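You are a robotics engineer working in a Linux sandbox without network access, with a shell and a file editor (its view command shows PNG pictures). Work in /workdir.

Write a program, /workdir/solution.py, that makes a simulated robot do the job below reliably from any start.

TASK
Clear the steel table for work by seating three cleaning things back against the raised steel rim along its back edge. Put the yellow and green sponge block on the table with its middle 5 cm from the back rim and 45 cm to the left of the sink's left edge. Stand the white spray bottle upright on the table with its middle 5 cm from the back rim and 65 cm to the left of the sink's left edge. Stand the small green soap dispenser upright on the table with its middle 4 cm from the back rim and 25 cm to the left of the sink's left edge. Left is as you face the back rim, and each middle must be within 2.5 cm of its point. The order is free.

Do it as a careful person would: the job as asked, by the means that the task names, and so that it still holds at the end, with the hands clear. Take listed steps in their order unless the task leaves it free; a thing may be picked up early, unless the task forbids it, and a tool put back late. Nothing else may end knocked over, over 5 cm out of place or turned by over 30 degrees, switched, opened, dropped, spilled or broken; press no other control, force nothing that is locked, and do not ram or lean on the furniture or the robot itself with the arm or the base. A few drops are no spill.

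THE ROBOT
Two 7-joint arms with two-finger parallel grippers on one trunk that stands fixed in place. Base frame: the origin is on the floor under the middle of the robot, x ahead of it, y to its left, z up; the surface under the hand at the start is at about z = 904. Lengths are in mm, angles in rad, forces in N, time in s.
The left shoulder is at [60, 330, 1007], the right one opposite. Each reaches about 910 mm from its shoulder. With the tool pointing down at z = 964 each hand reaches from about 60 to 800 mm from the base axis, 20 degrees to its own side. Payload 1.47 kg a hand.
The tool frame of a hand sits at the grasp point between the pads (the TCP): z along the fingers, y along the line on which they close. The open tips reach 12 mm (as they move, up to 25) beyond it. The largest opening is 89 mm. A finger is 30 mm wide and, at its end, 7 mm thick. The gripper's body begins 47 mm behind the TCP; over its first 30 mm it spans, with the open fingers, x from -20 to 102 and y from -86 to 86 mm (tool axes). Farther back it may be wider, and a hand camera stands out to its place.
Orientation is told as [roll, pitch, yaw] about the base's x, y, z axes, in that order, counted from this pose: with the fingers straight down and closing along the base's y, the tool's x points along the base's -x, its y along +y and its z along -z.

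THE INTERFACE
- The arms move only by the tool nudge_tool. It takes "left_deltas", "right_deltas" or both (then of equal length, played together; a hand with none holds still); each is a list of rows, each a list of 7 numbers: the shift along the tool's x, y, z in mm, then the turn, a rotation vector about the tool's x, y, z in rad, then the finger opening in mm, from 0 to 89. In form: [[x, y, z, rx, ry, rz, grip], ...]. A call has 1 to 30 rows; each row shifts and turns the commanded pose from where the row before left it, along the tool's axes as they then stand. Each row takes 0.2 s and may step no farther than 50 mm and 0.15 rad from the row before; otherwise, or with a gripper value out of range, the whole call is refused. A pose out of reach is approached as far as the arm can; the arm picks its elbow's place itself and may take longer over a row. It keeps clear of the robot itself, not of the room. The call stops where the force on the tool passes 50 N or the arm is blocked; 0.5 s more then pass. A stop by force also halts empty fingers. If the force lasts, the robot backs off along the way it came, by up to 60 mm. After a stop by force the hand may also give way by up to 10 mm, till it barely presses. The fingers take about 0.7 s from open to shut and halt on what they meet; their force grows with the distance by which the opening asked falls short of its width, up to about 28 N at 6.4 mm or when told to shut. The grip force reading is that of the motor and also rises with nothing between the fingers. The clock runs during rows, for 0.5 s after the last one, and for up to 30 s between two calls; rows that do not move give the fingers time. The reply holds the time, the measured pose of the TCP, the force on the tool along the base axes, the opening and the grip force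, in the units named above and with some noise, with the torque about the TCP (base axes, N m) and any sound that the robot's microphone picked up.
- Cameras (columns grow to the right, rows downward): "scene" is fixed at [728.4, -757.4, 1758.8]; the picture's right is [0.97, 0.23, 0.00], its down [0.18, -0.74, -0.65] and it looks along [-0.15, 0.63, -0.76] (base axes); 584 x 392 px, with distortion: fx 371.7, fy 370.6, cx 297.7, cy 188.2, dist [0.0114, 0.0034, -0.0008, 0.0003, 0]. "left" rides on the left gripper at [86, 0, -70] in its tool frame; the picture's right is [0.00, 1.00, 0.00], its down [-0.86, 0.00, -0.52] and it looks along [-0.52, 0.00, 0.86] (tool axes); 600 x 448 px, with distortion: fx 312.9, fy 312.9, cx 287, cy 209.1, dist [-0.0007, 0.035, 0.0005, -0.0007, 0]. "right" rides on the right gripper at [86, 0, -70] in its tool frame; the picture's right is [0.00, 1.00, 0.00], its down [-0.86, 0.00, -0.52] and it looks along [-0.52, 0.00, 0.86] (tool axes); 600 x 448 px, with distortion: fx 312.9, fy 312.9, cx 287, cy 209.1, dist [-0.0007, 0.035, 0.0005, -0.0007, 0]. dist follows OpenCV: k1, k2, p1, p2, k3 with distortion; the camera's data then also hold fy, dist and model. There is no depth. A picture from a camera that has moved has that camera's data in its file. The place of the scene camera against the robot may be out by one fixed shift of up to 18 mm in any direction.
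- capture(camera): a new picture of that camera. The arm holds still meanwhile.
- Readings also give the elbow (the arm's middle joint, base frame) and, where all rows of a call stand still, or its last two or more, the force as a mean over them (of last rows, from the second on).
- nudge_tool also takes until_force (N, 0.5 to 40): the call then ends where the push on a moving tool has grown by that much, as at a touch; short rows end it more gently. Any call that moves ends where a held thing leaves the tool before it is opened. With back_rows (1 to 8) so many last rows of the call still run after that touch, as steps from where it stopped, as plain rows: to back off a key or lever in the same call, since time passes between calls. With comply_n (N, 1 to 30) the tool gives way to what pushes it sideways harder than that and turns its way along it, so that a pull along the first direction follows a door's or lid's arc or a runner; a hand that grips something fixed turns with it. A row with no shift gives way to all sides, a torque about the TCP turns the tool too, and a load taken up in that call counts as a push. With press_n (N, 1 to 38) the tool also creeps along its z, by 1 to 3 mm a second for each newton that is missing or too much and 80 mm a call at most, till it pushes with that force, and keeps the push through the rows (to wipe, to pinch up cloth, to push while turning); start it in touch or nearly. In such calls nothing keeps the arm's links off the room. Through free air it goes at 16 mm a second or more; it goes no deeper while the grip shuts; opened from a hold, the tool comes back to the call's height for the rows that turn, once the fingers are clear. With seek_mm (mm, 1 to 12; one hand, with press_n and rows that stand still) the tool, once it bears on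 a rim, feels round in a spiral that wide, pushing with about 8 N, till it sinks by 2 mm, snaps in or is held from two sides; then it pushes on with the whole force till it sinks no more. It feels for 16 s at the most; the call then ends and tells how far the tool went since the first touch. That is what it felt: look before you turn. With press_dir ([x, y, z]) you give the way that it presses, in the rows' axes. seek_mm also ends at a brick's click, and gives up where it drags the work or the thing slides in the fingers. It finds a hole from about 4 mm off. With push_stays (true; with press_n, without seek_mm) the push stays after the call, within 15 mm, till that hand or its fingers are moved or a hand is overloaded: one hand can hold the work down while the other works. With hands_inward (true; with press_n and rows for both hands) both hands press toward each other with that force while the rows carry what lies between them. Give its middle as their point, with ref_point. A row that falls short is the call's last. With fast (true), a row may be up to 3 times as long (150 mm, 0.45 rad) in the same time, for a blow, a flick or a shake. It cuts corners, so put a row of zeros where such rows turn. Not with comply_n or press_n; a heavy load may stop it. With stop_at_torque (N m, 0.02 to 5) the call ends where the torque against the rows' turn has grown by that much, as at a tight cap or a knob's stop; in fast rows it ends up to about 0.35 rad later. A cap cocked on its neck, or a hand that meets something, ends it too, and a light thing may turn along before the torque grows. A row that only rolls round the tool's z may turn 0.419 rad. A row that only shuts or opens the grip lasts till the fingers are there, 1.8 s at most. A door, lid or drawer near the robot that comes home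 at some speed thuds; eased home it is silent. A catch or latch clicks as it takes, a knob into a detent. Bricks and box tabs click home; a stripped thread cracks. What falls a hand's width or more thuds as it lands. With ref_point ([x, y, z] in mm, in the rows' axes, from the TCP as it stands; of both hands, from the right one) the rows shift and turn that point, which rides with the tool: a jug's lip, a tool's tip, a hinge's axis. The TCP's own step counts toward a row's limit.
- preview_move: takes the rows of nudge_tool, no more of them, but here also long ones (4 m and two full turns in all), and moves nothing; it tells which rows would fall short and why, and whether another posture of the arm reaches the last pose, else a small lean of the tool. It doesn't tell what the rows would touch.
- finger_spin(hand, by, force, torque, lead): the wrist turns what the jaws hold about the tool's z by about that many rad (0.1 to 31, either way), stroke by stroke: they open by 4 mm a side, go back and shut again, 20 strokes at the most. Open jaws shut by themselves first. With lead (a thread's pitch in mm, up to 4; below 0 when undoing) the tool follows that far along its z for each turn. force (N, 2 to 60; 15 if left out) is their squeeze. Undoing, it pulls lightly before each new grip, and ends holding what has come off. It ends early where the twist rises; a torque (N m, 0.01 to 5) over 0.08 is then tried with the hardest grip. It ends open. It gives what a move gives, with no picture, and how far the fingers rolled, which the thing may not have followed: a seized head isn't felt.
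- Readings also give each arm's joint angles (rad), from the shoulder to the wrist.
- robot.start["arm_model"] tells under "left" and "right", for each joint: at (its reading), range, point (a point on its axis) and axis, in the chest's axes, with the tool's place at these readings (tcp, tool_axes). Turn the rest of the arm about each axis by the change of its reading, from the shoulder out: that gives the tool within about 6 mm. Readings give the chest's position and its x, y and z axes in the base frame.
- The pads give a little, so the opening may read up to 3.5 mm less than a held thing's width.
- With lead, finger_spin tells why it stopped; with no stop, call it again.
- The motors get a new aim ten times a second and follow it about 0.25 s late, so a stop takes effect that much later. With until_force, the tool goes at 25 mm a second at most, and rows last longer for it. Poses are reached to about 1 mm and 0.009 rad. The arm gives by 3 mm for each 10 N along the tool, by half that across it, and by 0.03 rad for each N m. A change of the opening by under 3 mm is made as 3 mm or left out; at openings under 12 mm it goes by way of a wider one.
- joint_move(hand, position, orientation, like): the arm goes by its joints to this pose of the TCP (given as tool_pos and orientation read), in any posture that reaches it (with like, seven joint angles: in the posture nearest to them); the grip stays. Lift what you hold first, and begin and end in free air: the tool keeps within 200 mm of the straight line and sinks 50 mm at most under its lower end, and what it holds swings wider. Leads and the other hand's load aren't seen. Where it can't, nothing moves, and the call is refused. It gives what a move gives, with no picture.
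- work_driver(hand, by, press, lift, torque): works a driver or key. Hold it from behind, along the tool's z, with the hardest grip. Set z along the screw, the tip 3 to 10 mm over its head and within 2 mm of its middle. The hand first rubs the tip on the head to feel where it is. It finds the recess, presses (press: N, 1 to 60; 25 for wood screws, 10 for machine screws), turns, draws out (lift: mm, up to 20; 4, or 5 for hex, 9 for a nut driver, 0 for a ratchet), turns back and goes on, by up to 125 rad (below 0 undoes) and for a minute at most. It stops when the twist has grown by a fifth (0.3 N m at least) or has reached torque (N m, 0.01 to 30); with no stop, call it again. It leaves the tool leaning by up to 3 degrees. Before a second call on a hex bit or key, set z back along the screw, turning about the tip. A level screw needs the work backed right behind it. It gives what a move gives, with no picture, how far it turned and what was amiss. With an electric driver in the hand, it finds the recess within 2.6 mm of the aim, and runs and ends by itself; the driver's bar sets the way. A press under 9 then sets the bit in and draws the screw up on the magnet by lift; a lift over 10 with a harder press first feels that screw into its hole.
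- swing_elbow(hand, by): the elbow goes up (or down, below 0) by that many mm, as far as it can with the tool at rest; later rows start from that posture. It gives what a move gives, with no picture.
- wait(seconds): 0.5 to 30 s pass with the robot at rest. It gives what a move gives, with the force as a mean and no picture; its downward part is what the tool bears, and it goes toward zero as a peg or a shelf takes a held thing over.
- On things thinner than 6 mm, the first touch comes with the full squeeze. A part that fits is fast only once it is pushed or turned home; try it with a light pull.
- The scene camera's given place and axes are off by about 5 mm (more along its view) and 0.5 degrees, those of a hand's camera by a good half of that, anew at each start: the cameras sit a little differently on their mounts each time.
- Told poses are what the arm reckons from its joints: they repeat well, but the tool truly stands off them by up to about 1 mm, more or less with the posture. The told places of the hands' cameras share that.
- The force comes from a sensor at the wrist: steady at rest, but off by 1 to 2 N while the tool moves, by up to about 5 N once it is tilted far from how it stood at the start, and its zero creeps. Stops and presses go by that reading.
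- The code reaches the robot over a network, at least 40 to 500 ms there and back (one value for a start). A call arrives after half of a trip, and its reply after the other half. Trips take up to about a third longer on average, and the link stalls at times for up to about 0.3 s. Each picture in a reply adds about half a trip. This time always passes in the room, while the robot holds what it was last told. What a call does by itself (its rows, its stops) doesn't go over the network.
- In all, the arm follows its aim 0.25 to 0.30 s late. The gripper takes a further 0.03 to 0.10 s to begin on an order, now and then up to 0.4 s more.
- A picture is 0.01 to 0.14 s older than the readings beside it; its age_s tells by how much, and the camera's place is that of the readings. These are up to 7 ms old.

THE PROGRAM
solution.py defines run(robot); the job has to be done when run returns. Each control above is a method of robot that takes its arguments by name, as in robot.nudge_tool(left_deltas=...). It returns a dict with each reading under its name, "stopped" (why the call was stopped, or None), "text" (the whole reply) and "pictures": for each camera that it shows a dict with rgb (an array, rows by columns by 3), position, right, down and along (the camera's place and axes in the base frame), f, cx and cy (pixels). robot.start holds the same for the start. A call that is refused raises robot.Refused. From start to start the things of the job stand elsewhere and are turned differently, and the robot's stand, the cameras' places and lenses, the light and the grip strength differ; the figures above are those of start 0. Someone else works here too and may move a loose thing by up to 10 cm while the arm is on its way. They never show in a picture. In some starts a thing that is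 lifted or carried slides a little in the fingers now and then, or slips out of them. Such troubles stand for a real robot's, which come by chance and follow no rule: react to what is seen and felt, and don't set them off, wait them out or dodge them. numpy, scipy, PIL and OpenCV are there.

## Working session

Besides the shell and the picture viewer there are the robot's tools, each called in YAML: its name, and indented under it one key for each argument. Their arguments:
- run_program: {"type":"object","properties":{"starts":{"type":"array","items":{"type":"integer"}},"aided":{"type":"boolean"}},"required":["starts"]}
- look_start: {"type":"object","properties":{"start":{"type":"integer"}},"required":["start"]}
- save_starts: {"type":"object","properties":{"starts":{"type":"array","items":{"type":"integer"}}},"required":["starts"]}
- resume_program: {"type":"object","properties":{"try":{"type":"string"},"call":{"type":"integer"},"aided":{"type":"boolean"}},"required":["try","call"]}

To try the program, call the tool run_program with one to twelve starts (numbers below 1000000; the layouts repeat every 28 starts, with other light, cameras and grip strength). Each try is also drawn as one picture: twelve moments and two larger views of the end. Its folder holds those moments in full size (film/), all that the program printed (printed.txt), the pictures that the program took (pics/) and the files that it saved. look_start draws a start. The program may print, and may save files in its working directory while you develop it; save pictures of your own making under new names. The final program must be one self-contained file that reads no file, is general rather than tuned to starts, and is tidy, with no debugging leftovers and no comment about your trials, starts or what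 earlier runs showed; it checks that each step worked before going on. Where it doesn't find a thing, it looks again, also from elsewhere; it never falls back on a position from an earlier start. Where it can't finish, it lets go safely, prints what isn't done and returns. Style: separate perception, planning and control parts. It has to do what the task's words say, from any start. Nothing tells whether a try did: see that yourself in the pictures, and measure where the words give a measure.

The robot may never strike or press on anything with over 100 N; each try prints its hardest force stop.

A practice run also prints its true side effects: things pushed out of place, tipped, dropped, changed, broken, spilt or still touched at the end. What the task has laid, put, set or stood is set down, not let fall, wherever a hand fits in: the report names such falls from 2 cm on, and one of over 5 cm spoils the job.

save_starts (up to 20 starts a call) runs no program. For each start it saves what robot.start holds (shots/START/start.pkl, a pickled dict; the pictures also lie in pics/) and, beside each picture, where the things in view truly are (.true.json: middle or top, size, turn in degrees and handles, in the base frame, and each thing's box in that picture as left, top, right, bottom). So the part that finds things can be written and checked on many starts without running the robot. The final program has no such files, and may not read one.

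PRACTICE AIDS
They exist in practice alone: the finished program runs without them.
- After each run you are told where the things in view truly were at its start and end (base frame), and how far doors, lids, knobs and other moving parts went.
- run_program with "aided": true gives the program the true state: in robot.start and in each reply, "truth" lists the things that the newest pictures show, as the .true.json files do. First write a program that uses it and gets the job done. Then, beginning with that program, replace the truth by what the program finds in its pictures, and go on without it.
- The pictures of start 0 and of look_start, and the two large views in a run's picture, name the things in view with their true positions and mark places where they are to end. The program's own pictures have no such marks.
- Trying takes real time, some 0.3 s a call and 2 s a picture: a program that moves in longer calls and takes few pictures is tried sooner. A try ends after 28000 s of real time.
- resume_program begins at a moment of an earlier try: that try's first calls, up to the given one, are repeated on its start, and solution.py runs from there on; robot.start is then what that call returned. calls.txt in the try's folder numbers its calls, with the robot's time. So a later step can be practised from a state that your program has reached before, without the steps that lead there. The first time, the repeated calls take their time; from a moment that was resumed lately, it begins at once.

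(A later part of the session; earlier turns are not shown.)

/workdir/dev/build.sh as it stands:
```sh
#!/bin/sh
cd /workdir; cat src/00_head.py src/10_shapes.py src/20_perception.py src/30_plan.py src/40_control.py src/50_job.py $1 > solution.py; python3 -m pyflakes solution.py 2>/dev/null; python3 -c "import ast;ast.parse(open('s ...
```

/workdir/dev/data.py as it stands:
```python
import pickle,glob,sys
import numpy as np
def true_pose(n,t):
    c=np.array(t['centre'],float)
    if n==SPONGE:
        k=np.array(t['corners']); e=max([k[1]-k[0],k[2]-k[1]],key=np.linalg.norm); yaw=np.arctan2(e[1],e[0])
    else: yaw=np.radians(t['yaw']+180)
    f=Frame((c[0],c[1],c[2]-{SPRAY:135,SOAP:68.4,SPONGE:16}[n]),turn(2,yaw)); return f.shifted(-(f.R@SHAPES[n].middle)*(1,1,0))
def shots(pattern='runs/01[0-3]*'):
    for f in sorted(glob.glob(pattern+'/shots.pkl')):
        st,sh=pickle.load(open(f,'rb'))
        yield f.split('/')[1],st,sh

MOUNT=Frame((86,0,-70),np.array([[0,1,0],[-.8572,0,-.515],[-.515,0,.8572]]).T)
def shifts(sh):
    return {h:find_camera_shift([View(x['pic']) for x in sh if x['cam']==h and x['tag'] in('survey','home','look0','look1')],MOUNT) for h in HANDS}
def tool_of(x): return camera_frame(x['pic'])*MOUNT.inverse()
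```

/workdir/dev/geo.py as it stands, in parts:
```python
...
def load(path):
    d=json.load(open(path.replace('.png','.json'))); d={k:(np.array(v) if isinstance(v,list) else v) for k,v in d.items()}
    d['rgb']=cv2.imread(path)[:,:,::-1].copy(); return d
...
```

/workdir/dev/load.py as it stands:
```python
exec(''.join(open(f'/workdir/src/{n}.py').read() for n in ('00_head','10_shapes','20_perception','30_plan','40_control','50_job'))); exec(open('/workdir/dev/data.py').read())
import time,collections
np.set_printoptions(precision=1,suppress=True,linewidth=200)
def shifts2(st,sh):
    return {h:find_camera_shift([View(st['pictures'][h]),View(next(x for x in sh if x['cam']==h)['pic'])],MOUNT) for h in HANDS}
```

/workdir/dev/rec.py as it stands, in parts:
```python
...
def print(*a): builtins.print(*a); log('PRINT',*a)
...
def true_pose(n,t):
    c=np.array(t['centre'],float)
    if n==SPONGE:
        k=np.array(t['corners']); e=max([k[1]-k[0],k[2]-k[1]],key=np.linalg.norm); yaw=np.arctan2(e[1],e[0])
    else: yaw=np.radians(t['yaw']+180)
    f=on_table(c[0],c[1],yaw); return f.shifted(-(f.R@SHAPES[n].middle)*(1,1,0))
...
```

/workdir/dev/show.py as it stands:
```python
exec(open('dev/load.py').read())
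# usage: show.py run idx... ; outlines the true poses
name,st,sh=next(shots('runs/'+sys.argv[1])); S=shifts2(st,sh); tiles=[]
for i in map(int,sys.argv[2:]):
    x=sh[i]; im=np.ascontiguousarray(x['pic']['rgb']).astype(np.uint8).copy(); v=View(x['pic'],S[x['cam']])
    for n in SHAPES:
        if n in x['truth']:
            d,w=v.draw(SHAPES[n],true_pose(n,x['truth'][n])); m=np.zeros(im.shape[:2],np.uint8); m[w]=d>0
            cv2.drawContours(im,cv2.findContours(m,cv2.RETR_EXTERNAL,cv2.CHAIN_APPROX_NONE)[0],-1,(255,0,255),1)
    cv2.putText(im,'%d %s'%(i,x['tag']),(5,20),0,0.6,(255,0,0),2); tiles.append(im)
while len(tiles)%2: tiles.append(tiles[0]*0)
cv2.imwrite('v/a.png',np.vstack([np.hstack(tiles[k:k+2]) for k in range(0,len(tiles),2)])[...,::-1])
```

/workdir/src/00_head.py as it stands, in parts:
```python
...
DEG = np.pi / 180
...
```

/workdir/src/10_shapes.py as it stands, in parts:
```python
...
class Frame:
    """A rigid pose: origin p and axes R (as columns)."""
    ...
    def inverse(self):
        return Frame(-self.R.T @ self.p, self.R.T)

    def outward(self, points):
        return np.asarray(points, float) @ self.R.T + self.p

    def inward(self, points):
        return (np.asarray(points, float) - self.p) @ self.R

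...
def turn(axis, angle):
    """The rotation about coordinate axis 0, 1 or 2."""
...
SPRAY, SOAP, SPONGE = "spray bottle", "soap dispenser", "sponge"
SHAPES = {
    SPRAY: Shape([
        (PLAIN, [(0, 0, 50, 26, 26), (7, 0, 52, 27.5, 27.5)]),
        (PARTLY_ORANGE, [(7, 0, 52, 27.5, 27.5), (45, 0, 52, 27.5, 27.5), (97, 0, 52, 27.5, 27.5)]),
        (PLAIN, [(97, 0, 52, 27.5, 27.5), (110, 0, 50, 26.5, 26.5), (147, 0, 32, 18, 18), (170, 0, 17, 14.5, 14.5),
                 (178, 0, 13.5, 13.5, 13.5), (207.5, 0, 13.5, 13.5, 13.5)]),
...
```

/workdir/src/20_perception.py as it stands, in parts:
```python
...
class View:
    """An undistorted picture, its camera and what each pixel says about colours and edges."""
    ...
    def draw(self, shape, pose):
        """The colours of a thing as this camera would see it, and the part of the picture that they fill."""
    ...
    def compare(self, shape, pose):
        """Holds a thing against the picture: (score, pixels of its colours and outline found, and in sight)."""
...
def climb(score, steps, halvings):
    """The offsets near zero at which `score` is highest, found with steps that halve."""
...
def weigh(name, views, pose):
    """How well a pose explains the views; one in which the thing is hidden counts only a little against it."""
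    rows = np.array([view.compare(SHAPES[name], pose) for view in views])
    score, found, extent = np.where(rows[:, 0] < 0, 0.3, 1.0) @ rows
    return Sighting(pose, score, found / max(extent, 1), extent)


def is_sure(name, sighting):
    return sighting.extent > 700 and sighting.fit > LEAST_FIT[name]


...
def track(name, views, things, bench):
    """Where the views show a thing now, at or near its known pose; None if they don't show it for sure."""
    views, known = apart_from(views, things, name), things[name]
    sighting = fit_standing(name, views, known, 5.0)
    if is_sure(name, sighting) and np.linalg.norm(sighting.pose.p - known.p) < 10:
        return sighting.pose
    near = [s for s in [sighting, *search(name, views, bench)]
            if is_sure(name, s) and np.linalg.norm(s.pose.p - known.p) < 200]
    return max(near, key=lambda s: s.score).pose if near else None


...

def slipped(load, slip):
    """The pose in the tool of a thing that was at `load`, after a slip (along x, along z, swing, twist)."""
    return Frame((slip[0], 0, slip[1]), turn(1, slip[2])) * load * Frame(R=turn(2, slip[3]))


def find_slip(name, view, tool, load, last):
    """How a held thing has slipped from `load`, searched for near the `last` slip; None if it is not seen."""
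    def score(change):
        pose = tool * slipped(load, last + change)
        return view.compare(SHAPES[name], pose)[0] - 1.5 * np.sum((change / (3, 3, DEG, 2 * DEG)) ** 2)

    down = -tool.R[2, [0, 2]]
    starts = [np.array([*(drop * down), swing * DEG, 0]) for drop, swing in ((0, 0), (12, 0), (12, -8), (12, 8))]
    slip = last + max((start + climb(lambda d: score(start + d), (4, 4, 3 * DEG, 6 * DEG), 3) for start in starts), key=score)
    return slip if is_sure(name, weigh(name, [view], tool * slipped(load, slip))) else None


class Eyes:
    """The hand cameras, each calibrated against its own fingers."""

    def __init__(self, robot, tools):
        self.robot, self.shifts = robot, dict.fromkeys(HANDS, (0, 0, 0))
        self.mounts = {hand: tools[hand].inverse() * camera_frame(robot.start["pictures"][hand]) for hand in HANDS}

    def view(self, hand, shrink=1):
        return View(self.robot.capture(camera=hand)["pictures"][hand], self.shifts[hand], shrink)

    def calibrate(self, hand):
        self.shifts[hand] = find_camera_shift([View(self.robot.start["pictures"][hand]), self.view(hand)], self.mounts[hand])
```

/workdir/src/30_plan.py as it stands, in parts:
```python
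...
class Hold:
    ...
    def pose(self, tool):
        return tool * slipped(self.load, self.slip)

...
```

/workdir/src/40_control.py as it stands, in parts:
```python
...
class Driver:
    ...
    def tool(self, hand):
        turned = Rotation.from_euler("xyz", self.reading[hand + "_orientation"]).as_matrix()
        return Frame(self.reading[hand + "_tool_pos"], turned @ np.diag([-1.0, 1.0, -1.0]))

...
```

```bash
cd /workdir; awk '/MOVE sponge/{f=1} f' runs/016_start30/log.txt | grep -v "track s[po][ra]" | cut -c1-230 | head -60; echo; awk '/MOVE spray/{f=1} f' runs/016_start32/log.txt | grep -v "track s[po][oa]" | cut -c1-230 | head -70
```

```text
MOVE sponge left seat [ 781.1 -100.6  931.8] [-72.   0.  62.] place [856.1 127.7 931.8] [-50.   0.  62.] miss 12
    121.4 l [697.0, 2.3, 1247.0] F [-0.2, 0.3, 0.3] g 88.8 0.1 ([783.0, -123.0, 920.0], None, None)
      shot 23 left approach
        track spo [ 0.4 -3.5] 0
    123.3 l [715.9, -7.2, 1152.9] F [-0.2, 0.0, 0.6] g 88.8 0.1 ([783.0, -123.0, 920.0], None, None)
      shot 24 left approach
        track spo [-0.7 -3. ] 0
    125.5 l [736.6, -18.3, 1061.7] F [0.3, -0.1, -0.3] g 88.8 0.0 ([783.0, -123.0, 920.0], None, None)
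      shot 25 left approach
        track spo [-0.7 -3. ] 0
    128.0 l [758.0, -29.8, 971.9] F [0.3, -0.1, 0.3] g 88.8 0.0 ([783.0, -123.0, 920.0], None, None)
      shot 26 left approach
        track spo [-1.1 -2.3] 0
    131.3 l [764.3, -69.4, 951.1] F [0.3, 0.0, 0.3] g 88.8 0.2 ([783.0, -123.0, 920.0], None, None)
      shot 27 left take
        track spo [-1.3 -1.7] 0
    134.0 l [774.3, -102.8, 932.1] F [0.1, 0.1, 0.3] g 88.8 0.1 ([782.0, -125.0, 920.0], None, None)
      shot 28 left take
        track spo [-0.7 -0.5] 0
    136.6 l [774.1, -102.8, 933.1] F [0.3, 0.7, 2.7] g 46.4 6.8 ([780.0, -135.0, 920.0], None, None)
      shot 29 left carry
        slip [ -1.6  13.6   5.5 -15. ] true rel [ 3.5  4.5 34.8] None
    138.0 l [775.0, -103.1, 948.3] F [0.1, 0.2, -0.1] g 46.4 5.8 ([781.0, -135.0, 932.0], None, None)
      shot 30 left carry
        slip [ -5.6  15.6   7.  -15. ] true rel [ 0.7  4.3 36.1] None
    141.5 l [787.6, -26.9, 954.9] F [0.2, -0.2, 0.2] g 46.4 5.4 ([797.0, -58.0, 939.0], None, None)
      shot 31 left carry
        slip [ -5.6  15.6   6.3 -13.5] true rel [ 1.2  4.7 35.8] None
    144.3 l [798.8, 50.6, 955.2] F [-0.1, -0.1, 0.2] g 46.4 5.3 ([813.0, 21.0, 939.0], None, None)
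      shot 32 left carry
        slip [ -5.6  15.6   6.3 -13.5] true rel [ 1.   3.9 36.4] None
    147.1 l [811.5, 127.9, 953.4] F [0.1, 0.0, 0.2] g 46.4 5.8 ([829.0, 100.0, 937.0], None, None)
      shot 33 left carry
        slip [ -8.2  17.2   8.8 -13.5] true rel [ 0.8  4.5 36.5] None
    149.8 l [855.9, 127.4, 958.0] F [0.2, 0.1, 0.0] g 46.4 5.4 ([873.0, 99.0, 942.0], None, None)
      shot 34 left carry
        slip [ -6.8  17.9   8.3 -16.5] true rel [ 1.3  5.1 36.4] None
    154.3 l [855.7, 127.2, 940.4] F [0.1, 0.1, 0.1] g 46.4 5.7 ([873.0, 99.0, 924.0], None, None)
    156.8 l [856.1, 128.7, 933.5] F [0.0, 0.3, 2.1] g 46.4 5.6 ([874.0, 101.0, 920.0], None, None) stopped in row 9 (left hand): the force on the tool changed by as much as was asked; the c
    158.8 l [856.0, 128.6, 933.1] F [0.2, 0.1, 0.0] g 71.5 0.9 ([870.0, 103.0, 920.0], None, None)
    160.4 l [855.9, 128.6, 933.0] F [0.1, 0.1, 0.1] g 71.5 0.8 ([870.0, 103.0, 920.0], None, None)
    163.6 l [807.6, 185.3, 972.3] F [0.1, 0.1, 0.0] g 71.5 0.4 ([820.0, 160.0, 957.0], None, None)
      shot 35 left let_go
        track spo [-4.7 -5. ] -1
LET_GO cpu 0 bench [2.7 0. ] 0.0 | spr [0.5 0.2] 0 miss 1 | soa [ 1.  -1.3] 0 miss 413 | spo [-4.7 -5. ] -1 miss 81 litter [[667.0, 449.0, 28.0, 8.0], [808.0, 533.0, 35.0, 30.0]]
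    166.6 l [808.6, 186.0, 1244.1] F [0.2, 0.1, -0.3] g 71.5 0.5 ([821.0, 161.0, 1229.0], None, None)
    170.4 l [398.5, 295.9, 1414.4] F [0.3, 0.0, -0.1] g 71.5 0.1 ([626.0, 119.0, 937.0], None, None) heard: thud
    171.8 l [398.8, 295.9, 1414.0] F [0.3, 0.0, -0.2] g 88.3 0.1 ([626.0, 119.0, 937.0], None, None)
    172.8 l [400.3, 296.7, 1414.1] F [0.4, 0.0, -0.1] g 88.3 0.1 ([626.0, 119.0, 937.0], None, None)
      shot 36 left survey
      shot 37 right survey
        track spo None
    176.6 l [329.1, 260.4, 1404.3] F [0.2, 0.0, -0.1] g 88.3 0.0 
      shot 38 left survey
    180.0 l [400.8, 297.3, 1414.1] F [0.0, 0.1, -0.3] g 88.3 0.1 
    180.8 l [400.8, 297.2, 1413.8] F [0.1, 0.1, -0.2] g 88.3 0.0 
    184.0 r [330.2, -260.8, 1404.0] F [0.1, -0.3, 0.3] g 88.8 0.0 
      shot 39 right survey
    187.5 r [399.6, -296.5, 1414.1] F [0.0, -0.1, 0.5] g 88.8 0.0 
    188.3 r [400.1, -296.6, 1413.6] F [-0.2, -0.2, 0.5] g 88.8 0.1 

MOVE spray bottle left seat [ 713.5  142.1 1100.9] [31.5  0.  80. ] place [ 822.   151.1 1100.9] [30.  0. 80.] miss 0
    61.1 l [643.4, 99.9, 1243.5] F [-1.1, -1.3, 0.2] g 65.9 0.0 ([722.0, 152.0, 1039.0], -90.0, 0)
      shot 8 left approach
        track spr [ 0.7 -0.7] -0
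    62.8 l [642.0, 98.7, 1180.5] F [-0.8, -1.3, 0.3] g 65.9 0.1 ([722.0, 152.0, 1039.0], -90.0, 0)
      shot 9 left approach
        track spr [ 0.7 -0.7] -0
    64.5 l [641.9, 98.6, 1115.7] F [-1.4, -1.7, 0.0] g 65.9 0.2 ([722.0, 152.0, 1039.0], -90.0, 0)
      shot 10 left approach
        track spr [ 1.6 -0.9] -0
    67.6 l [681.0, 120.2, 1107.6] F [-1.1, -1.2, 0.0] g 65.9 0.0 ([722.0, 152.0, 1039.0], -90.0, 0)
      shot 11 left take
        track spr [ 1.6 -0.9] -0
    70.5 l [714.2, 141.9, 1101.0] F [-1.4, -1.6, 0.1] g 65.9 0.1 ([722.0, 152.0, 1039.0], -90.0, 0)
      shot 12 left take
        track spr [ 0.5 -1.5] -0
    73.3 l [714.1, 142.4, 1101.1] F [-1.9, 0.2, 0.1] g 32.3 27.8 ([723.0, 151.0, 1039.0], -90.0, 0)
      shot 13 left carry
        slip [-0.8 -0.9 -3.  -3. ] true rel [-59.1  -2.6  22.7] 0
    76.3 l [714.4, 141.6, 1128.8] F [-1.2, -1.5, -8.3] g 34.9 28.0 ([714.0, 129.0, 1049.0], -82.0, 14)
      shot 14 left carry
        slip [-24.6   1.2  -9.8  13.5] true rel [-79.8  10.8   7.1] 14
    78.8 l [713.7, 141.2, 1152.7] F [-1.4, -1.4, -8.1] g 34.4 28.5 ([719.0, 132.0, 1072.0], -82.0, 11)
    85.1 l [714.3, 141.6, 1124.7] F [-1.5, -1.5, -4.0] g 34.4 27.7 ([719.0, 133.0, 1044.0], -82.0, 11) stopped in row 27 (left hand): the force on the tool changed by as much as was asked; the 
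    87.4 l [714.3, 141.0, 1124.4] F [-1.3, -2.5, -1.1] g 40.7 0.0 ([718.0, 133.0, 1044.0], -83.0, 11)
    90.5 l [714.1, 141.3, 1101.9] F [-1.2, -2.8, 2.0] g 40.7 0.9 ([717.0, 133.0, 1044.0], -83.0, 11)
    92.8 l [714.5, 141.7, 1101.5] F [-1.1, -2.5, 0.6] g 55.6 0.1 ([713.0, 137.0, 1044.0], -84.0, 12)
    96.2 l [643.1, 98.5, 1115.7] F [-0.5, -2.0, -3.6] g 55.6 0.1 ([664.0, 108.0, 1039.0], -91.0, 19)
      shot 15 left let_go
        track spr [ -2.6 175.6] 152
LET_GO cpu 1 bench [1.4 0. ] 0.0 | spr [ -2.6 175.6] 152 miss 208 | soa [1.2 0.6] 0 miss 214 | spo [1.9 0.4] 0 miss 291 litter [[620.0, 300.0, 28.0, 8.0], [757.0, 386.0, 35.0, 30.0]]
PRINT Starting over with the spray bottle: it has slid too far in the fingers.
    99.0 l [643.9, 98.0, 1244.4] F [-1.2, -1.6, -8.0] g 56.7 27.3 ([634.0, 111.0, 1155.0], -89.0, 2)
    102.1 l [400.6, 297.8, 1415.7] F [-3.0, -1.1, -5.8] g 56.1 25.6 ([380.0, 310.0, 1331.0], -124.0, 17)
    103.6 l [400.0, 297.1, 1416.1] F [-1.4, -0.9, 0.0] g 88.8 0.0 ([645.0, 144.0, 931.0], -120.0, 91) heard: thud
    104.5 l [400.2, 297.1, 1414.3] F [-1.2, -0.9, 0.2] g 88.8 0.1 ([645.0, 144.0, 931.0], -120.0, 91)
      shot 16 left survey
      shot 17 right survey
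        track spr None
    109.4 l [330.1, 260.7, 1402.9] F [-1.0, -0.3, -0.3] g 88.8 0.1 
      shot 18 left survey
    113.1 l [399.4, 296.3, 1414.8] F [-1.0, -1.1, -0.1] g 88.8 0.2 
    114.0 l [400.5, 297.3, 1413.7] F [-1.3, -0.9, 0.1] g 88.8 0.1 
    117.3 r [329.9, -260.6, 1404.3] F [0.0, 0.0, -0.3] g 88.8 0.0 
      shot 19 right survey
    121.0 r [400.4, -295.8, 1414.2] F [0.3, -0.2, -0.4] g 88.8 0.1 
    121.9 r [400.3, -296.6, 1414.5] F [0.1, -0.4, -0.3] g 88.8 0.1 
        track spr None
    127.2 l [329.3, 359.2, 1403.9] F [-0.4, -1.0, -0.1] g 88.8 0.2 
      shot 20 left survey
    130.5 l [400.5, 297.9, 1413.8] F [-1.3, -1.0, 0.2] g 88.8 0.1 
    131.4 l [399.5, 297.1, 1413.7] F [-1.2, -0.9, 0.2] g 88.8 0.0 
    133.3 r [399.9, -420.5, 1403.2] F [-0.3, -0.2, -0.2] g 88.8 0.0 
      shot 21 right survey
    135.5 r [400.1, -296.2, 1414.5] F [-0.2, -0.4, 0.0] g 88.8 0.1 
    136.4 r [400.6, -296.7, 1414.0] F [-0.2, -0.4, -0.3] g 88.8 0.0 
    145.0 l [520.4, 379.7, 1405.3] F [-1.2, -0.2, 0.2] g 88.8 0.0 
      shot 22 left survey
    147.7 l [400.3, 297.7, 1413.4] F [-1.4, -0.7, -0.2] g 88.8 0.0 
    148.6 l [400.0, 297.6, 1413.7] F [-1.3, -0.6, 0.2] g 88.8 0.0 
    150.9 r [519.0, -200.1, 1404.8] F [-0.2, -0.1, -0.3] g 88.8 0.1 
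      shot 23 right survey
    153.6 r [400.7, -296.6, 1414.2] F [0.0, -0.6, -0.4] g 88.8 0.0 
    154.5 r [400.0, -297.0, 1414.0] F [0.1, -0.9, -0.4] g 88.8 0.0 
    165.8 l [300.0, 419.3, 1403.1] F [-0.1, -0.4, 0.0] g 88.8 0.1 
      shot 24 left survey
    168.5 l [400.3, 297.8, 1414.2] F [-1.1, -0.9, 0.0] g 88.8 0.2 
    169.4 l [400.2, 297.6, 1414.1] F [-1.3, -1.0, 0.3] g 88.8 0.1 
    172.1 r [299.2, -200.4, 1403.8] F [0.1, -0.3, 0.2] g 88.8 0.1 
      shot 25 right survey
```

```bash
cd /workdir && for s in 26 27; do awk '/MOVE soap/{f=1} f' runs/016_start$s/log.txt | grep -v "track sp" | cut -c1-200 | awk '/take/{f=1} f' | head -42; echo; done; OMP_NUM_THREADS=1 python3 dev/show.py 016_start32 12 13 14 15
```

```text
      shot 11 right take
        track soa [0.5 1.5] 0
    79.7 r [425.2, -218.5, 1034.3] F [-0.1, -0.1, 0.4] g 66.0 0.2 ([425.0, -209.0, 972.0], -90.0, 0)
      shot 12 right take
        track soa [0.5 2.1] -2
    82.5 r [425.2, -218.8, 1034.5] F [-0.2, -0.1, 0.2] g 30.8 27.3 ([425.0, -209.0, 973.0], -90.0, 0)
      shot 13 right carry
        slip [-2.   2.   1.5 -1.5] true rel [-54.4  -0.3  30.2] 0
    85.7 r [426.7, -218.6, 1061.3] F [-0.4, 0.2, 0.6] g 21.9 27.2 ([424.0, -207.0, 973.0], -89.0, 2)
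    88.8 r [426.5, -218.5, 1061.2] F [-0.2, 0.3, -0.1] g 88.7 0.1 ([422.0, -207.0, 972.0], -89.0, 0)
    92.2 r [426.1, -298.4, 1089.9] F [-0.2, 0.1, 0.2] g 88.7 0.0 ([422.0, -207.0, 972.0], -89.0, 0)
      shot 14 right let_go
        track soa [0.9 1.3] 1
LET_GO cpu 0 bench [-1.2 -2.2] 0.0 | spr [ 0.3 -0.2] 0 miss 394 | soa [0.9 1.3] 1 miss 368 | spo [0.5 0.1] 0 miss 234 litter [[703.0, 385.0, 35.0, 30.0], [333.0, 302.0, 28.0, 8.0]]
PRINT Starting over with the soap dispenser: it slipped out of the fingers.
    95.2 r [427.2, -298.1, 1244.1] F [0.1, 0.3, 0.0] g 88.7 0.1 ([422.0, -207.0, 972.0], -89.0, 0)
    99.6 r [400.1, -296.8, 1413.4] F [-0.3, -0.3, -0.3] g 88.7 0.0 ([422.0, -207.0, 972.0], -89.0, 0)
    100.7 r [399.9, -296.9, 1413.5] F [-0.1, 0.2, -0.1] g 88.7 0.1 ([422.0, -207.0, 972.0], -89.0, 0)
      shot 15 left survey
      shot 16 right survey
        track soa [2.8 0.1] 1
SURVEY cpu 0 bench [-1.2 -2.2] 0.0 | spr [ 0.3 -0.2] 0 miss 394 | soa [0.9 1.3] 1 miss 368 | spo [0.5 0.1] 0 miss 234 litter [[703.0, 385.0, 35.0, 30.0], [333.0, 302.0, 28.0, 8.0]]
MOVE soap dispenser right seat [ 421.5 -216.  1034.8] [82.3  0.  70. ] place [ 783.6 -251.2 1034.8] [60.  0. 70.] miss 0
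    107.7 r [411.0, -295.9, 1244.4] F [0.0, 0.0, 0.3] g 65.6 0.0 ([422.0, -207.0, 972.0], -89.0, 0)
      shot 17 right approach
        track soa [1.1 2.5] 0
    109.8 r [410.8, -295.1, 1154.1] F [-0.4, 0.2, 0.2] g 65.6 0.1 ([422.0, -207.0, 972.0], -89.0, 0)
      shot 18 right approach
        track soa [1.  1.9] 0
    111.9 r [410.7, -294.7, 1063.4] F [-0.5, 0.0, -0.1] g 65.6 0.1 ([422.0, -207.0, 972.0], -89.0, 0)
      shot 19 right approach
        track soa [0.9 1.3] -1
    115.4 r [416.4, -253.2, 1049.4] F [-0.2, 0.2, 0.1] g 65.6 0.0 ([422.0, -207.0, 972.0], -89.0, 0)
      shot 20 right take
        track soa [1.  1.9] -3
    118.8 r [421.4, -215.8, 1034.7] F [-0.3, 0.2, 0.1] g 65.6 0.1 ([422.0, -207.0, 972.0], -89.0, 0)
      shot 21 right take
        track soa [1.1 2.5] -1
    122.0 r [421.5, -216.2, 1034.9] F [-0.5, 0.2, 0.0] g 30.4 28.2 ([423.0, -207.0, 973.0], -89.0, 0)
      shot 22 right carry
        slip [-2.   2.   0.8 -1.5] true rel [-55.1   0.4  29.6] 0
    124.6 r [421.3, -215.7, 1060.3] F [-0.2, 0.5, -2.9] g 30.4 27.7 ([422.0, -207.0, 998.0], -89.0, 0)

      shot 25 right take
        track soa [1.3 2.7] 1
    125.3 r [311.1, -407.3, 1034.4] F [0.3, 0.2, 0.7] g 65.6 0.1 ([314.0, -401.0, 972.0], -90.0, 0)
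      shot 26 right take
        track soa [1.3 2.7] -2
    127.6 r [311.0, -407.3, 1034.6] F [0.1, 0.3, 0.8] g 30.4 27.7 ([315.0, -401.0, 973.0], -90.0, 1)
      shot 27 right carry
        slip [-3.3  3.1 -0.8 -1.5] true rel [-55.3   0.5  28.2] 1
    129.8 r [310.6, -407.8, 1060.8] F [0.5, 0.3, -2.2] g 30.4 27.7 ([314.0, -402.0, 999.0], -90.0, 1)
      shot 28 right carry
        slip [-3.3  3.1 -0.8 -1.5] true rel [-55.7   0.3  27.7] 1
    132.6 r [381.4, -389.4, 1061.6] F [-0.5, 0.7, 1.7] g 24.0 28.3 ([371.0, -383.0, 976.0], -113.0, 10)
    134.8 r [382.1, -389.2, 1061.4] F [0.4, 0.4, 0.6] g 88.8 0.1 ([358.0, -385.0, 972.0], -113.0, 0)
    138.1 r [343.7, -458.8, 1089.6] F [0.3, 0.7, 0.5] g 88.8 0.1 ([358.0, -385.0, 972.0], -113.0, 0)
      shot 29 right let_go
        track soa [1.5 2.6] 2
LET_GO cpu 0 bench [1.9 0. ] 0.0 | spr [2.8 1.4] 0 miss 1 | soa [1.5 2.6] 2 miss 442 | spo [2.1 1.9] 0 miss 543 litter [[709.0, 336.0, 35.0, 30.0], [400.0, 369.0, 30.0, 8.0]]
PRINT Starting over with the soap dispenser: it slipped out of the fingers.
    141.4 r [343.2, -459.0, 1243.0] F [0.3, 0.4, 0.5] g 88.8 0.1 ([358.0, -385.0, 972.0], -113.0, 0)
    144.8 r [400.0, -296.9, 1413.7] F [0.1, 0.4, 0.6] g 88.8 0.1 ([358.0, -385.0, 972.0], -113.0, 0)
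    145.9 r [399.9, -296.8, 1413.7] F [0.2, 0.5, 0.5] g 88.8 0.0 ([358.0, -385.0, 972.0], -113.0, 0)
      shot 30 left survey
      shot 31 right survey
        track soa [2.6 0. ] -2
SURVEY cpu 0 bench [1.9 0. ] 0.0 | spr [2.8 1.4] 0 miss 1 | soa [1.5 2.6] 2 miss 442 | spo [2.1 1.9] 0 miss 543 litter [[709.0, 336.0, 35.0, 30.0], [400.0, 369.0, 30.0, 8.0]]
MOVE soap dispenser right seat [ 355.8 -392.  1034.8] [69.  0. 70.] place [ 784.6 -299.  1034.8] [60.  0. 70.] miss 2
    150.2 r [326.8, -466.1, 1243.0] F [0.4, 0.4, 0.5] g 65.6 0.1 ([358.0, -385.0, 972.0], -113.0, 0)
      shot 32 right approach
        track soa [0.9 2.8] 2
    152.2 r [327.1, -466.6, 1154.1] F [0.4, 0.3, 0.7] g 65.6 0.1 ([358.0, -385.0, 972.0], -113.0, 0)
      shot 33 right approach
        track soa [1.1 3.4] -1
    154.1 r [327.3, -466.9, 1064.1] F [0.2, 0.4, 0.6] g 65.6 0.1 ([358.0, -385.0, 972.0], -113.0, 0)
      shot 34 right approach
        track soa [1.5 2.6] 1
    157.6 r [342.8, -427.3, 1047.7] F [0.4, 0.3, 0.4] g 65.6 0.1 ([358.0, -385.0, 972.0], -113.0, 0)
      shot 35 right take
        track soa [1.5 2.6] 1
    160.5 r [355.7, -392.0, 1035.5] F [0.4, 0.3, 0.5] g 65.6 0.1 ([358.0, -385.0, 972.0], -113.0, 0)
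      shot 36 right take
        track soa [1.5 2.6] -1
    163.2 r [355.6, -392.2, 1035.7] F [0.0, 0.2, 0.5] g 30.8 27.3 ([359.0, -385.0, 973.0], -113.0, 1)
```

View /workdir/v/a.png

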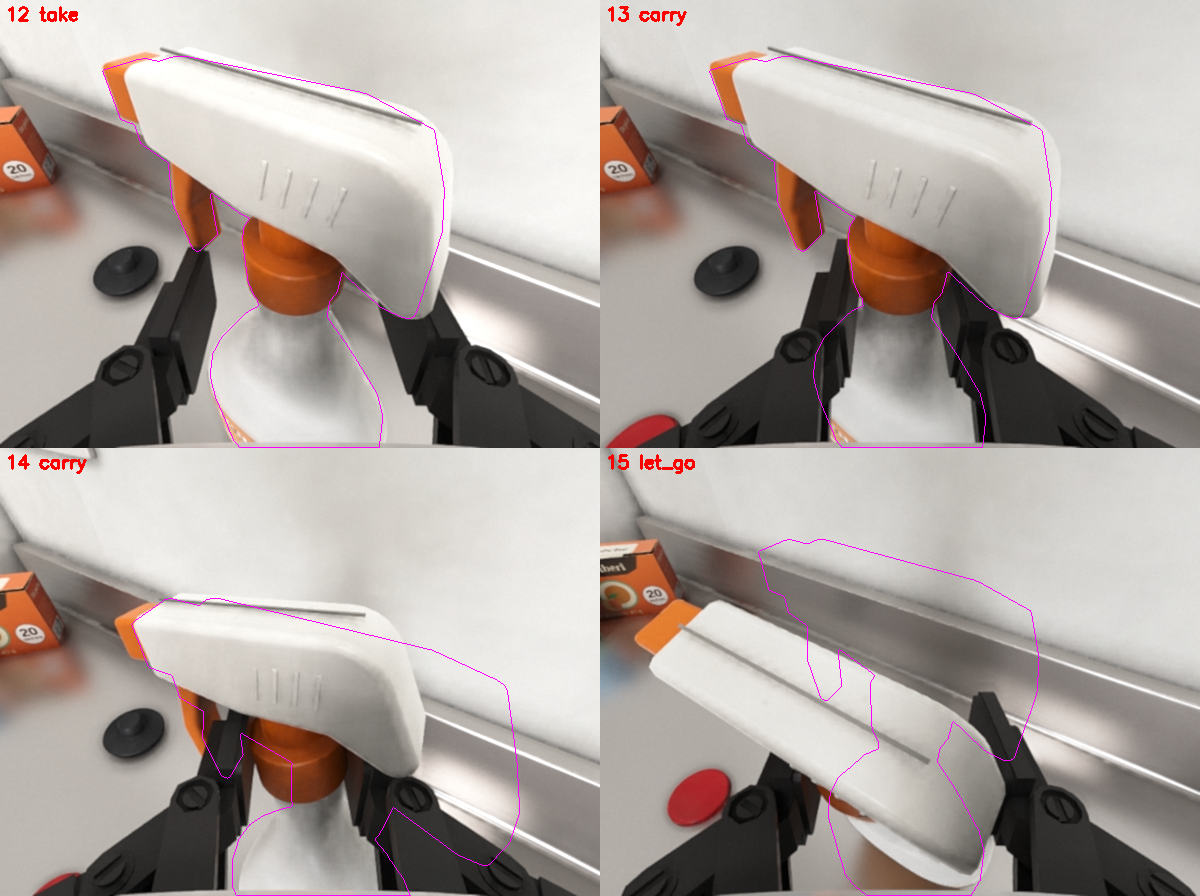

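```bash
cd /workdir && grep -H "TRUTH CHANGE" runs/016*/log.txt | cut -c1-170 | head -30; grep -B12 -A8 "PRINT" runs/016_start34/log.txt | cut -c1-200; for s in 29 31 33 35 36 37 38; do echo == $s; grep "slip\|MOVE" runs/016_start$s/log.txt | awk '/MOVE/{print substr($0,1,20); n=0; next} {l=$0; if(n++==0) print; else last=$0} /MOVE/{}' ; done | head -50
```

```text
runs/016_start31/log.txt:TRUTH CHANGE spray bottle trigger [446.0, 500.0, 1129.0] [795.0, 342.0, 1129.0] None None None
runs/016_start32/log.txt:TRUTH CHANGE spray bottle trigger [635.0, 146.0, 1124.0] [741.0, 131.0, 929.0] None None None
runs/016_start34/log.txt:TRUTH CHANGE spray bottle trigger [396.0, 479.0, 1129.0] [791.0, 447.0, 1129.0] None None None
    264.9 l [724.4, 212.3, 963.8] F [0.0, -0.2, -0.4] g 46.4 7.0 ([730.0, 212.0, 945.0], None, None)
      shot 56 left carry
        slip [-0.3 11.6 -9.5  1.5] true rel [-3.3  0.4 20.3] None
        track soa [-23.6 197.5] 5
    270.2 l [724.9, 212.0, 942.3] F [0.2, -0.3, -0.3] g 46.4 6.6 ([731.0, 212.0, 923.0], None, None)
    273.0 l [725.0, 212.4, 937.3] F [0.0, -0.2, 1.8] g 46.8 6.9 ([731.0, 212.0, 920.0], None, None) stopped in row 10 (left hand): the force on the tool changed by as much as was asked; the 
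    275.6 l [724.5, 212.2, 936.5] F [0.1, -0.2, -0.6] g 72.4 0.1 ([729.0, 213.0, 920.0], None, None)
    277.4 l [724.5, 212.1, 936.6] F [0.0, -0.2, -0.5] g 72.4 0.1 ([729.0, 213.0, 920.0], None, None)
    280.9 l [688.4, 212.4, 1013.4] F [0.2, -0.4, -0.5] g 72.4 0.1 ([729.0, 213.0, 920.0], None, None)
      shot 57 left let_go
        track spo [ 0.6 -1. ] 0
LET_GO cpu 0 bench [-0.2  2.2] 0.0 | spr [0.7 1.3] -2 miss 1 | soa [-23.6 197.5] 5 miss 198 | spo [ 0.6 -1. ] 0 miss 50 litter [[705.0, 628.0, 37.0, 30.0], [464.0, 557.0, 25.0, 8.0]]
PRINT Starting over with the sponge: the soap dispenser has been moved.
    284.2 l [689.3, 211.5, 1244.0] F [0.0, -0.2, 0.0] g 72.4 0.0 ([729.0, 213.0, 920.0], None, None)
    287.5 l [399.4, 297.5, 1414.7] F [-0.5, -0.6, -0.3] g 72.4 0.1 ([729.0, 213.0, 920.0], None, None)
    289.2 l [399.8, 297.6, 1414.3] F [-0.2, -0.4, -0.5] g 88.9 0.1 ([729.0, 213.0, 920.0], None, None)
    291.6 l [400.4, 296.7, 1413.5] F [-0.1, -0.8, -0.3] g 88.9 0.0 ([729.0, 213.0, 920.0], None, None)
      shot 58 left survey
      shot 59 right survey
        track spr [-2.9 -3.8] -0
        track soa [-1.3  0.7] -4
== 29
MOVE soap dispenser 
        slip [-2.   1.  -0.8 -3. ] true rel [-45.5   0.9  47.8] 1
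MOVE sponge right se
        slip [-4.9 12.  -1.5  0. ] true rel [-8.  -0.7 15.6] None
MOVE spray bottle ri
        slip [ 0.2 -0.9 -1.8  0. ] true rel [-59.8   0.7  21.8] 0
== 31
MOVE spray bottle le
        slip [1.2 1.2 0.  0. ] true rel [-57.8  -0.2  24.9] 0
MOVE soap dispenser 
        slip [-2.3  2.1  0.5 -1.5] true rel [-55.1  -0.1  30.1] 1
MOVE sponge right se
        slip [-2.   9.7 -0.5 -1.5] true rel [-8.   0.2 15.6] None
== 33
MOVE spray bottle le
        slip [0.  0.  1.5 0. ] true rel [-58.9  -1.5  21.8] 0
MOVE soap dispenser 
        slip [-3.   1.   1.5 -3. ] true rel [-54.9   0.4  29.4] 0
MOVE sponge right se
        slip [-0.9  3.  -1.2  0. ] true rel [ 2.5  0.2 27.2] None
== 35
MOVE spray bottle le
        slip [-0.8 -1.9 -3.7  0. ] true rel [-58.8  -2.1  21.2] 0
MOVE soap dispenser 
        slip [-4.3  2.1  0.5  1.5] true rel [-55.3  -0.2  27.3] 0
MOVE sponge left sea
        slip [ 1.   3.  -2.2  0. ] true rel [-3.5  0.2 16.2] None
== 36
MOVE spray bottle le
        slip [-0.8 -0.8 -1.8  0. ] true rel [-58.9  -2.1  22.6] 0
MOVE soap dispenser 
        slip [-4.3  4.1 -0.3  0. ] true rel [-55.5   2.3  29.9] 0
MOVE soap dispenser 
        slip [-0.3  0.1  2.   0. ] true rel [-55.8   0.4  29.2] 0
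MOVE sponge right se
        slip [ 0.6  5.4 -5.5  0. ] true rel [-6.9  0.7 17. ] None
== 37
MOVE soap dispenser 
        slip [-4.   2.   0.8  0. ] true rel [-55.5   0.9  28.2] 0
MOVE sponge right se
        slip [ 0.   6.  -3.8  0. ] true rel [-5.9  0.5 16.4] None
MOVE spray bottle ri
        slip [-7.   0.  -1.5  0. ] true rel [-60.4  -0.1  18.5] 0
== 38
MOVE spray bottle le
        slip [-0.8  2.1  0.5  0. ] true rel [-58.7  -1.7  23.2] 0
MOVE soap dispenser 
        slip [-3.3  4.1 -0.5 -3. ] true rel [-54.9  -0.8  30.8] 1
MOVE sponge right se
```

```bash
cd /workdir && (OMP_NUM_THREADS=1 python3 dev/tplan.py $(seq 0 13) > /tmp/a.txt & OMP_NUM_THREADS=1 python3 dev/tplan.py $(seq 14 27) > /tmp/b.txt; wait; cat /tmp/a.txt /tmp/b.txt)
```

```text
0 sprL0 soaR0 spoR7 0s
1 soaR0 spoR7 sprR3 8s
2 sprL0 spoL9(c8) soaR0 15s
3 sprL0 soaR0 spoR9 0s
4 sprL0 soaR0 spoR7 0s
5 sprL0 soaR0 spoR7 1s
6 sprL0 soaR0 spoL7 2s
7 sprL0 soaR0 spoL7 0s
8 sprL0 soaR0 spoR7 0s
9 soaR0 spoR7 sprR0 9s
10 sprL0 soaR0 spoR7 1s
11 sprL0 soaR0 spoR7 0s
12 sprL1 soaR4 spoR7 0s
13 sprL0 soaR0 spoL7 0s
14 sprL1 soaL0 spoL7 2s
15 sprL1 soaR0 spoR7 2s
16 sprL0 soaR2 spoR7 1s
17 sprL0 soaR0 spoR7 0s
18 sprL0 soaR0 spoR7 1s
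19 sprL3 soaL0 spoL7 1s
20 sprL0 soaR4 spoL7 2s
21 sprL0 soaR4 spoR7 1s
22 sprL0 soaR2 spoR7 1s
23 sprR0 soaR0 spoR7 1s
24 sprL0 soaR0 spoR7 0s
25 sprL0 soaR0 spoL7 2s
26 soaR2 spoL9 sprL0 7s
27 sprR0 soaR0 spoR7 0s
```

```bash
cd /workdir && python3 - <<'E'
p='src/20_perception.py'; s=open(p).read()
i=s.index('def slipped('); j=s.index('class Eyes')
s=s[:i]+'''def slipped(load, slip):
    """The pose in the tool of a thing that was at `load`, after a slip (along x, along z, swing, lean, twist)."""
    x, z, swing, lean, twist = slip
    return Frame(R=turn(2, lean) @ turn(1, swing)) * Frame((x, 0, z)) * load * Frame(R=turn(2, twist))


def find_slip(name, view, tool, load, last):
    """How a held thing has slipped from `load`, searched for near the `last` slip; None if it is not seen."""
    def score(slip):
        doubt = np.sum(np.log1p(((slip - last) / (3, 3, DEG, DEG, 2 * DEG)) ** 2))
        return view.compare(SHAPES[name], tool * slipped(load, slip))[0] - 8 * doubt

    def refine(start, halvings):
        return start + climb(lambda change: score(start + change), (4, 4, 3 * DEG, 3 * DEG, 6 * DEG), halvings)

    falls = [np.array([*(-drop * tool.R[2, [0, 2]]), swing * DEG, lean * DEG, 0])
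             for drop, swing, lean in product((0, 11, 22), (-9, 0, 9), (-9, 0, 9)) if drop or not lean]
    slip = refine(max((refine(start, 1) for start in [last, *falls]), key=score), 3)
    return slip if is_sure(name, weigh(name, [view], tool * slipped(load, slip))) else None


'''+s[j:]
s=s.replace("np.linalg.norm(s.pose.p - known.p) < 200]","np.linalg.norm(s.pose.p - known.p) < 130]")
open(p,'w').write(s)
E
cat > dev/th.py <<'E'
exec(open('dev/load.py').read())
R=collections.defaultdict(list); t0=time.time(); cnt=0
MID={SPRAY:135,SOAP:68.4,SPONGE:16}
for name,st,sh in shots(sys.argv[1]):
    S=shifts2(st,sh); prev=None
    for i,x in enumerate(sh):
        if x['tag']=='carry':
            n=x['watch']; tool=tool_of(x); t=x['truth'][n]; v=View(x['pic'],S[x['cam']],2); first=prev['tag']=='take'
            if first: load=tool.inverse()*true_pose(n,t); last=np.zeros(5); rel0=tool.inward(t['centre'])
            s=find_slip(n,v,tool,load,last); cnt+=1
            if s is None: print(name,i,n,'None'); continue
            last=s
            if first: s0=s; R[n,'first'].append(s/(1,1,DEG,DEG,DEG))
            d=s-s0; P=slipped(load,d); mid=SHAPES[n].middle.copy(); mid[2]=MID[n]; rel=tool.inward(t['centre']); e=P.outward(mid)-rel; tilt=np.degrees(np.arccos(min(1,(tool*P).R[2,2])))
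            d=d/(1,1,DEG,DEG,DEG)
            if np.linalg.norm(rel-rel0)>5 or np.hypot(*d[:2])>6 or tilt>(4 if n!=SPONGE else 15): print(name,i,n[:3],'true shift',rel-rel0,'tilt',t.get('tilt'),'| slip',d,'err',e,'tilt %.1f'%tilt,'fit %.2f'%weigh(n,[v],tool*slipped(load,s)).fit)
            else: R[n,'rel'].append(d)
        prev=x
for k in sorted(R):
    a=np.array(R[k]); print(k,len(a),'mean',a.mean(0),'sd',a.std(0),'max',np.abs(a).max(0))
print((time.time()-t0)/cnt)
E
(OMP_NUM_THREADS=1 python3 dev/th.py 'runs/016_start3[0-4]' > /tmp/a.txt & OMP_NUM_THREADS=1 python3 dev/th.py 'runs/016_start[23][5-9]' > /tmp/b.txt; wait; cat /tmp/a.txt /tmp/b.txt)
```

```text
016_start30 30 spo true shift [-2.7 -0.   1.5] tilt None | slip [-8.   4.1  3.7 -1.5  0. ] err [-2.6  0.1  2.8] tilt 3.7 fit 0.96
016_start30 31 spo true shift [-2.3 -0.1  1. ] tilt None | slip [-8.   4.1  3.7 -1.5  0. ] err [-3.   0.1  3.3] tilt 3.5 fit 0.96
016_start30 32 spo true shift [-2.  -0.5  1.4] tilt None | slip [-8.   4.1  3.7 -1.5  0. ] err [-3.3  0.6  2.9] tilt 3.7 fit 0.96
016_start30 33 spo true shift [-2.1 -0.5  1.9] tilt None | slip [-8.   4.1  3.7 -1.5  0. ] err [-3.2  0.5  2.4] tilt 3.7 fit 0.96
016_start30 34 spo true shift [-2.1  0.2  1.7] tilt None | slip [-8.   4.1  3.7 -1.5  0. ] err [-3.3 -0.1  2.6] tilt 3.6 fit 0.96
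016_start30 52 soa true shift [-0.8 -0.   0.1] tilt 0 | slip [-2.7  2.4 -6.   3.  -3. ] err [-3.9 -3.3 -4.3] tilt 6.9 fit 0.88
016_start30 53 soa true shift [-1.1 -0.2  0.2] tilt 1 | slip [-3.7  2.4 -6.   3.  -4.5] err [-4.6 -3.1 -4.5] tilt 6.2 fit 0.90
016_start30 54 soa true shift [-1.3  0.   0.5] tilt 0 | slip [-3.7  2.4 -6.   3.  -6. ] err [-4.4 -3.4 -4.8] tilt 6.4 fit 0.90
016_start30 55 soa true shift [-1.2 -0.   0.6] tilt 0 | slip [-3.7  2.4 -6.   3.  -6. ] err [-4.5 -3.4 -4.9] tilt 6.9 fit 0.89
016_start30 56 soa true shift [-4.1  0.7  1. ] tilt 0 | slip [-5.8  2.3 -6.   2.3 -6. ] err [-3.7 -3.3 -5.6] tilt 6.1 fit 0.89
016_start30 57 soa true shift [-9.2  0.3  1.8] tilt 1 | slip [-9.8  2.3 -6.   1.5 -9. ] err [-2.6 -2.1 -6.8] tilt 5.8 fit 0.90
016_start30 58 soa true shift [-9.3 -0.3  2.6] tilt 0 | slip [-9.8  2.3 -6.   1.5 -4.5] err [-2.5 -1.6 -7.6] tilt 6.1 fit 0.87
016_start32 14 spr true shift [-20.4  12.7 -15.6] tilt 14 | slip [-18.6   0.9 -10.5  -9.8   6. ] err [-0.7  0.9  1.6] tilt 14.4 fit 0.87
('soap dispenser', 'first') 5 mean [-2.9  1.9  1.5 -1.2 -1.2] sd [1.9 1.3 2.3 1.2 1.1] max [5.3 3.8 6.  3.  3. ]
('soap dispenser', 'rel') 34 mean [-0.1  0.1 -0.2 -0.2 -0.2] sd [0.8 0.4 0.3 0.4 0.7] max [3.3 1.7 0.8 0.8 3. ]
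('sponge', 'first') 6 mean [-0.3  3.6 -2.2  0.6 -1.2] sd [2.8 2.4 4.8 1.  2.2] max [ 5.1  6.4 11.3  2.3  6. ]
('sponge', 'rel') 35 mean [-0.4  1.2 -1.4  0.1  0.1] sd [0.7 1.4 1.3 0.9 0.4] max [1.3 4.  4.5 2.2 1.5]
('spray bottle', 'first') 5 mean [ 0.9  0.4 -0.5  0.   0. ] sd [0.4 1.  1.  0.5 0. ] max [1.2 1.9 2.2 0.8 0. ]
('spray bottle', 'rel') 31 mean [-0.2 -0.1 -0.   0.1  0. ] sd [0.4 0.4 0.3 0.3 0. ] max [1.  1.  0.8 0.8 0. ]
0.3510431188397703
016_start29 13 soap dispenser None
016_start29 36 spo true shift [-2.  -0.1  2.1] tilt None | slip [  8.2   0.6 -15.    0.8   0. ] err [ 5.7  0.  -2.4] tilt 15.2 fit 0.97
016_start29 37 spo true shift [-1.8  0.4  1.5] tilt None | slip [  8.2   0.6 -15.8   1.5   0. ] err [ 5.3 -0.6 -1.8] tilt 15.9 fit 0.96
016_start29 38 spo true shift [-1.6  0.7  2.1] tilt None | slip [  8.2   0.6 -15.8   1.5   0. ] err [ 5.1 -0.9 -2.5] tilt 15.7 fit 0.96
016_start29 39 spo true shift [-2.2  0.5  1.6] tilt None | slip [  8.2   0.6 -15.8   1.5   0. ] err [ 5.7 -0.6 -1.9] tilt 16.1 fit 0.97
016_start29 40 spo true shift [-2.1  0.6  2.1] tilt None | slip [  8.2   0.6 -15.8   1.5   0. ] err [ 5.7 -0.7 -2.4] tilt 15.7 fit 0.96
016_start29 41 spo true shift [-1.5  1.   2.5] tilt None | slip [  8.2   0.6 -15.8   1.5   0. ] err [ 5.  -1.1 -2.9] tilt 15.8 fit 0.97
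016_start29 42 spo true shift [-1.9  1.6  2.1] tilt None | slip [  8.2   0.6 -15.8   1.5   0. ] err [ 5.4 -1.8 -2.4] tilt 15.8 fit 0.96
016_start36 27 soa true shift [-12.6  -7.9  -0.2] tilt 8 | slip [  0.   -4.   -1.5   7.5 -12. ] err [12.2  0.4 -5.3] tilt 6.8 fit 0.84
016_start36 28 soa true shift [-12.3  -7.5  -0.1] tilt 9 | slip [  0.   -4.   -1.5   7.5 -12. ] err [11.9 -0.1 -5.4] tilt 7.2 fit 0.83
016_start36 29 soa true shift [-12.7  -7.2  -0.6] tilt 8 | slip [  0.   -4.   -1.5   7.5 -12. ] err [12.3 -0.3 -4.9] tilt 7.3 fit 0.83
016_start36 30 soa true shift [-11.9  -7.8  -0.2] tilt 8 | slip [  0.   -4.   -1.5   7.5 -12. ] err [11.5  0.2 -5.3] tilt 6.9 fit 0.87
016_start36 31 soa true shift [-11.3  -7.3  -0.7] tilt 9 | slip [  0.   -4.   -1.5   7.5 -12. ] err [10.8 -0.2 -4.8] tilt 7.3 fit 0.85
016_start36 41 soa true shift [-12.9  -4.7  10.1] tilt 5 | slip [-6.3 -0.2  6.   3.8 -6. ] err [10.1  0.8 -3.8] tilt 7.2 fit 0.93
016_start36 42 soa true shift [-12.5  -4.2  10.2] tilt 5 | slip [-7.3 -0.2  6.   3.  -6. ] err [ 8.7  1.  -3.8] tilt 6.8 fit 0.93
016_start36 43 soa true shift [-12.6  -4.7  10.2] tilt 5 | slip [-7.3 -0.2  6.   3.  -6. ] err [ 8.8  1.5 -3.8] tilt 6.5 fit 0.95
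016_start38 45 spo true shift [-1.2 -0.1  2. ] tilt None | slip [-4.   6.   0.   0.8  0. ] err [-2.8 -0.   4.1] tilt 0.5 fit 0.97
016_start38 46 spo true shift [-1.6 -0.1  2. ] tilt None | slip [-4.   6.   0.   0.8  0. ] err [-2.4 -0.1  4. ] tilt 0.0 fit 0.97
016_start38 47 spo true shift [-1.6  0.1  1.8] tilt None | slip [-4.   6.   0.   0.8  0. ] err [-2.4 -0.3  4.2] tilt 0.0 fit 0.97
016_start38 48 spo true shift [-1.3 -0.3  2.4] tilt None | slip [-4.   6.   0.   0.8  0. ] err [-2.7  0.1  3.7] tilt 0.0 fit 0.97
016_start38 49 spo true shift [-2.  -0.9  1.9] tilt None | slip [-4.   6.   0.   0.8  0. ] err [-2.   0.8  4.1] tilt 0.0 fit 0.97
016_start38 50 spo true shift [-1.8 -0.6  2. ] tilt None | slip [-4.   6.   0.   0.8  0. ] err [-2.2  0.4  4. ] tilt 0.0 fit 0.97
016_start38 51 spo true shift [-1.3 -1.   2.1] tilt None | slip [-4.   6.   0.   0.8  0. ] err [-2.7  0.8  3.9] tilt 0.0 fit 0.97
('soap dispenser', 'first') 10 mean [-3.5  3.   0.5  0.1  0.3] sd [1.8 1.5 1.2 0.9 1.5] max [6.3 4.  3.8 2.2 4.5]
('soap dispenser', 'rel') 47 mean [ 0.  -0.2  0.1 -0.2 -0.4] sd [0.9 0.3 0.3 0.9 1.5] max [2.  1.  0.8 3.  6. ]
('sponge', 'first') 7 mean [-0.3  4.3 -2.7 -0.8  0. ] sd [2.1 1.7 3.3 0.8 0. ] max [4.2 7.4 7.5 2.2 0. ]
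('sponge', 'rel') 47 mean [ 0.2  1.8 -2.1  0.6  0.3] sd [1.3 1.6 2.7 0.9 0.6] max [2.7 4.4 7.5 2.2 1.5]
('spray bottle', 'first') 7 mean [ 0.8  0.5 -0.5 -0.1  0. ] sd [1.  0.7 1.  0.3 0. ] max [2.3 1.8 2.2 0.8 0. ]
('spray bottle', 'rel') 55 mean [-0.5 -0.1  0.  -0.1  0.3] sd [1.4 0.4 0.4 0.3 0.6] max [4.  2.  0.8 0.8 1.5]
0.351563269315764
```

```bash
cd /workdir && cat > dev/showh.py <<'E'
exec(open('dev/load.py').read())
tiles=[]
for arg in sys.argv[1:]:
    run,idx=arg.split(':'); idx=list(map(int,idx.split(',')))
    name,st,sh=next(shots('runs/'+run)); S=shifts2(st,sh); prev=None
    for i,x in enumerate(sh[:max(idx)+1]):
        if x['tag'] in('carry','let_go'):
            n=x['watch']; tool=tool_of(x); t=x['truth'][n]; v=View(x['pic'],S[x['cam']],2)
            if prev['tag']=='take': load=tool.inverse()*true_pose(n,t); last=np.zeros(5)
            s=find_slip(n,v,tool,load,last); last=last if s is None else s
            if i in idx:
                im=np.ascontiguousarray(x['pic']['rgb']).astype(np.uint8).copy(); v=View(x['pic'],S[x['cam']])
                for P,c in ((tool*load,(255,0,255)),(tool*slipped(load,last),(0,0,255))):
                    d,w=v.draw(SHAPES[n],P); m=np.zeros(im.shape[:2],np.uint8); m[w]=d>0
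                    cv2.drawContours(im,cv2.findContours(m,cv2.RETR_LIST,cv2.CHAIN_APPROX_NONE)[0],-1,c,1)
                cv2.putText(im,'%s %d %s'%(run[4:],i,last/(1,1,DEG,DEG,DEG)),(5,20),0,0.5,(255,0,0),2); tiles.append(im)
        prev=x
while len(tiles)%2: tiles.append(tiles[0]*0)
cv2.imwrite('v/a.png',np.vstack([np.hstack(tiles[k:k+2]) for k in range(0,len(tiles),2)])[...,::-1])
E
OMP_NUM_THREADS=1 python3 dev/showh.py 016_start36:26,27,41 016_start30:51,57 016_start29:13
```

```text
(no output)
```

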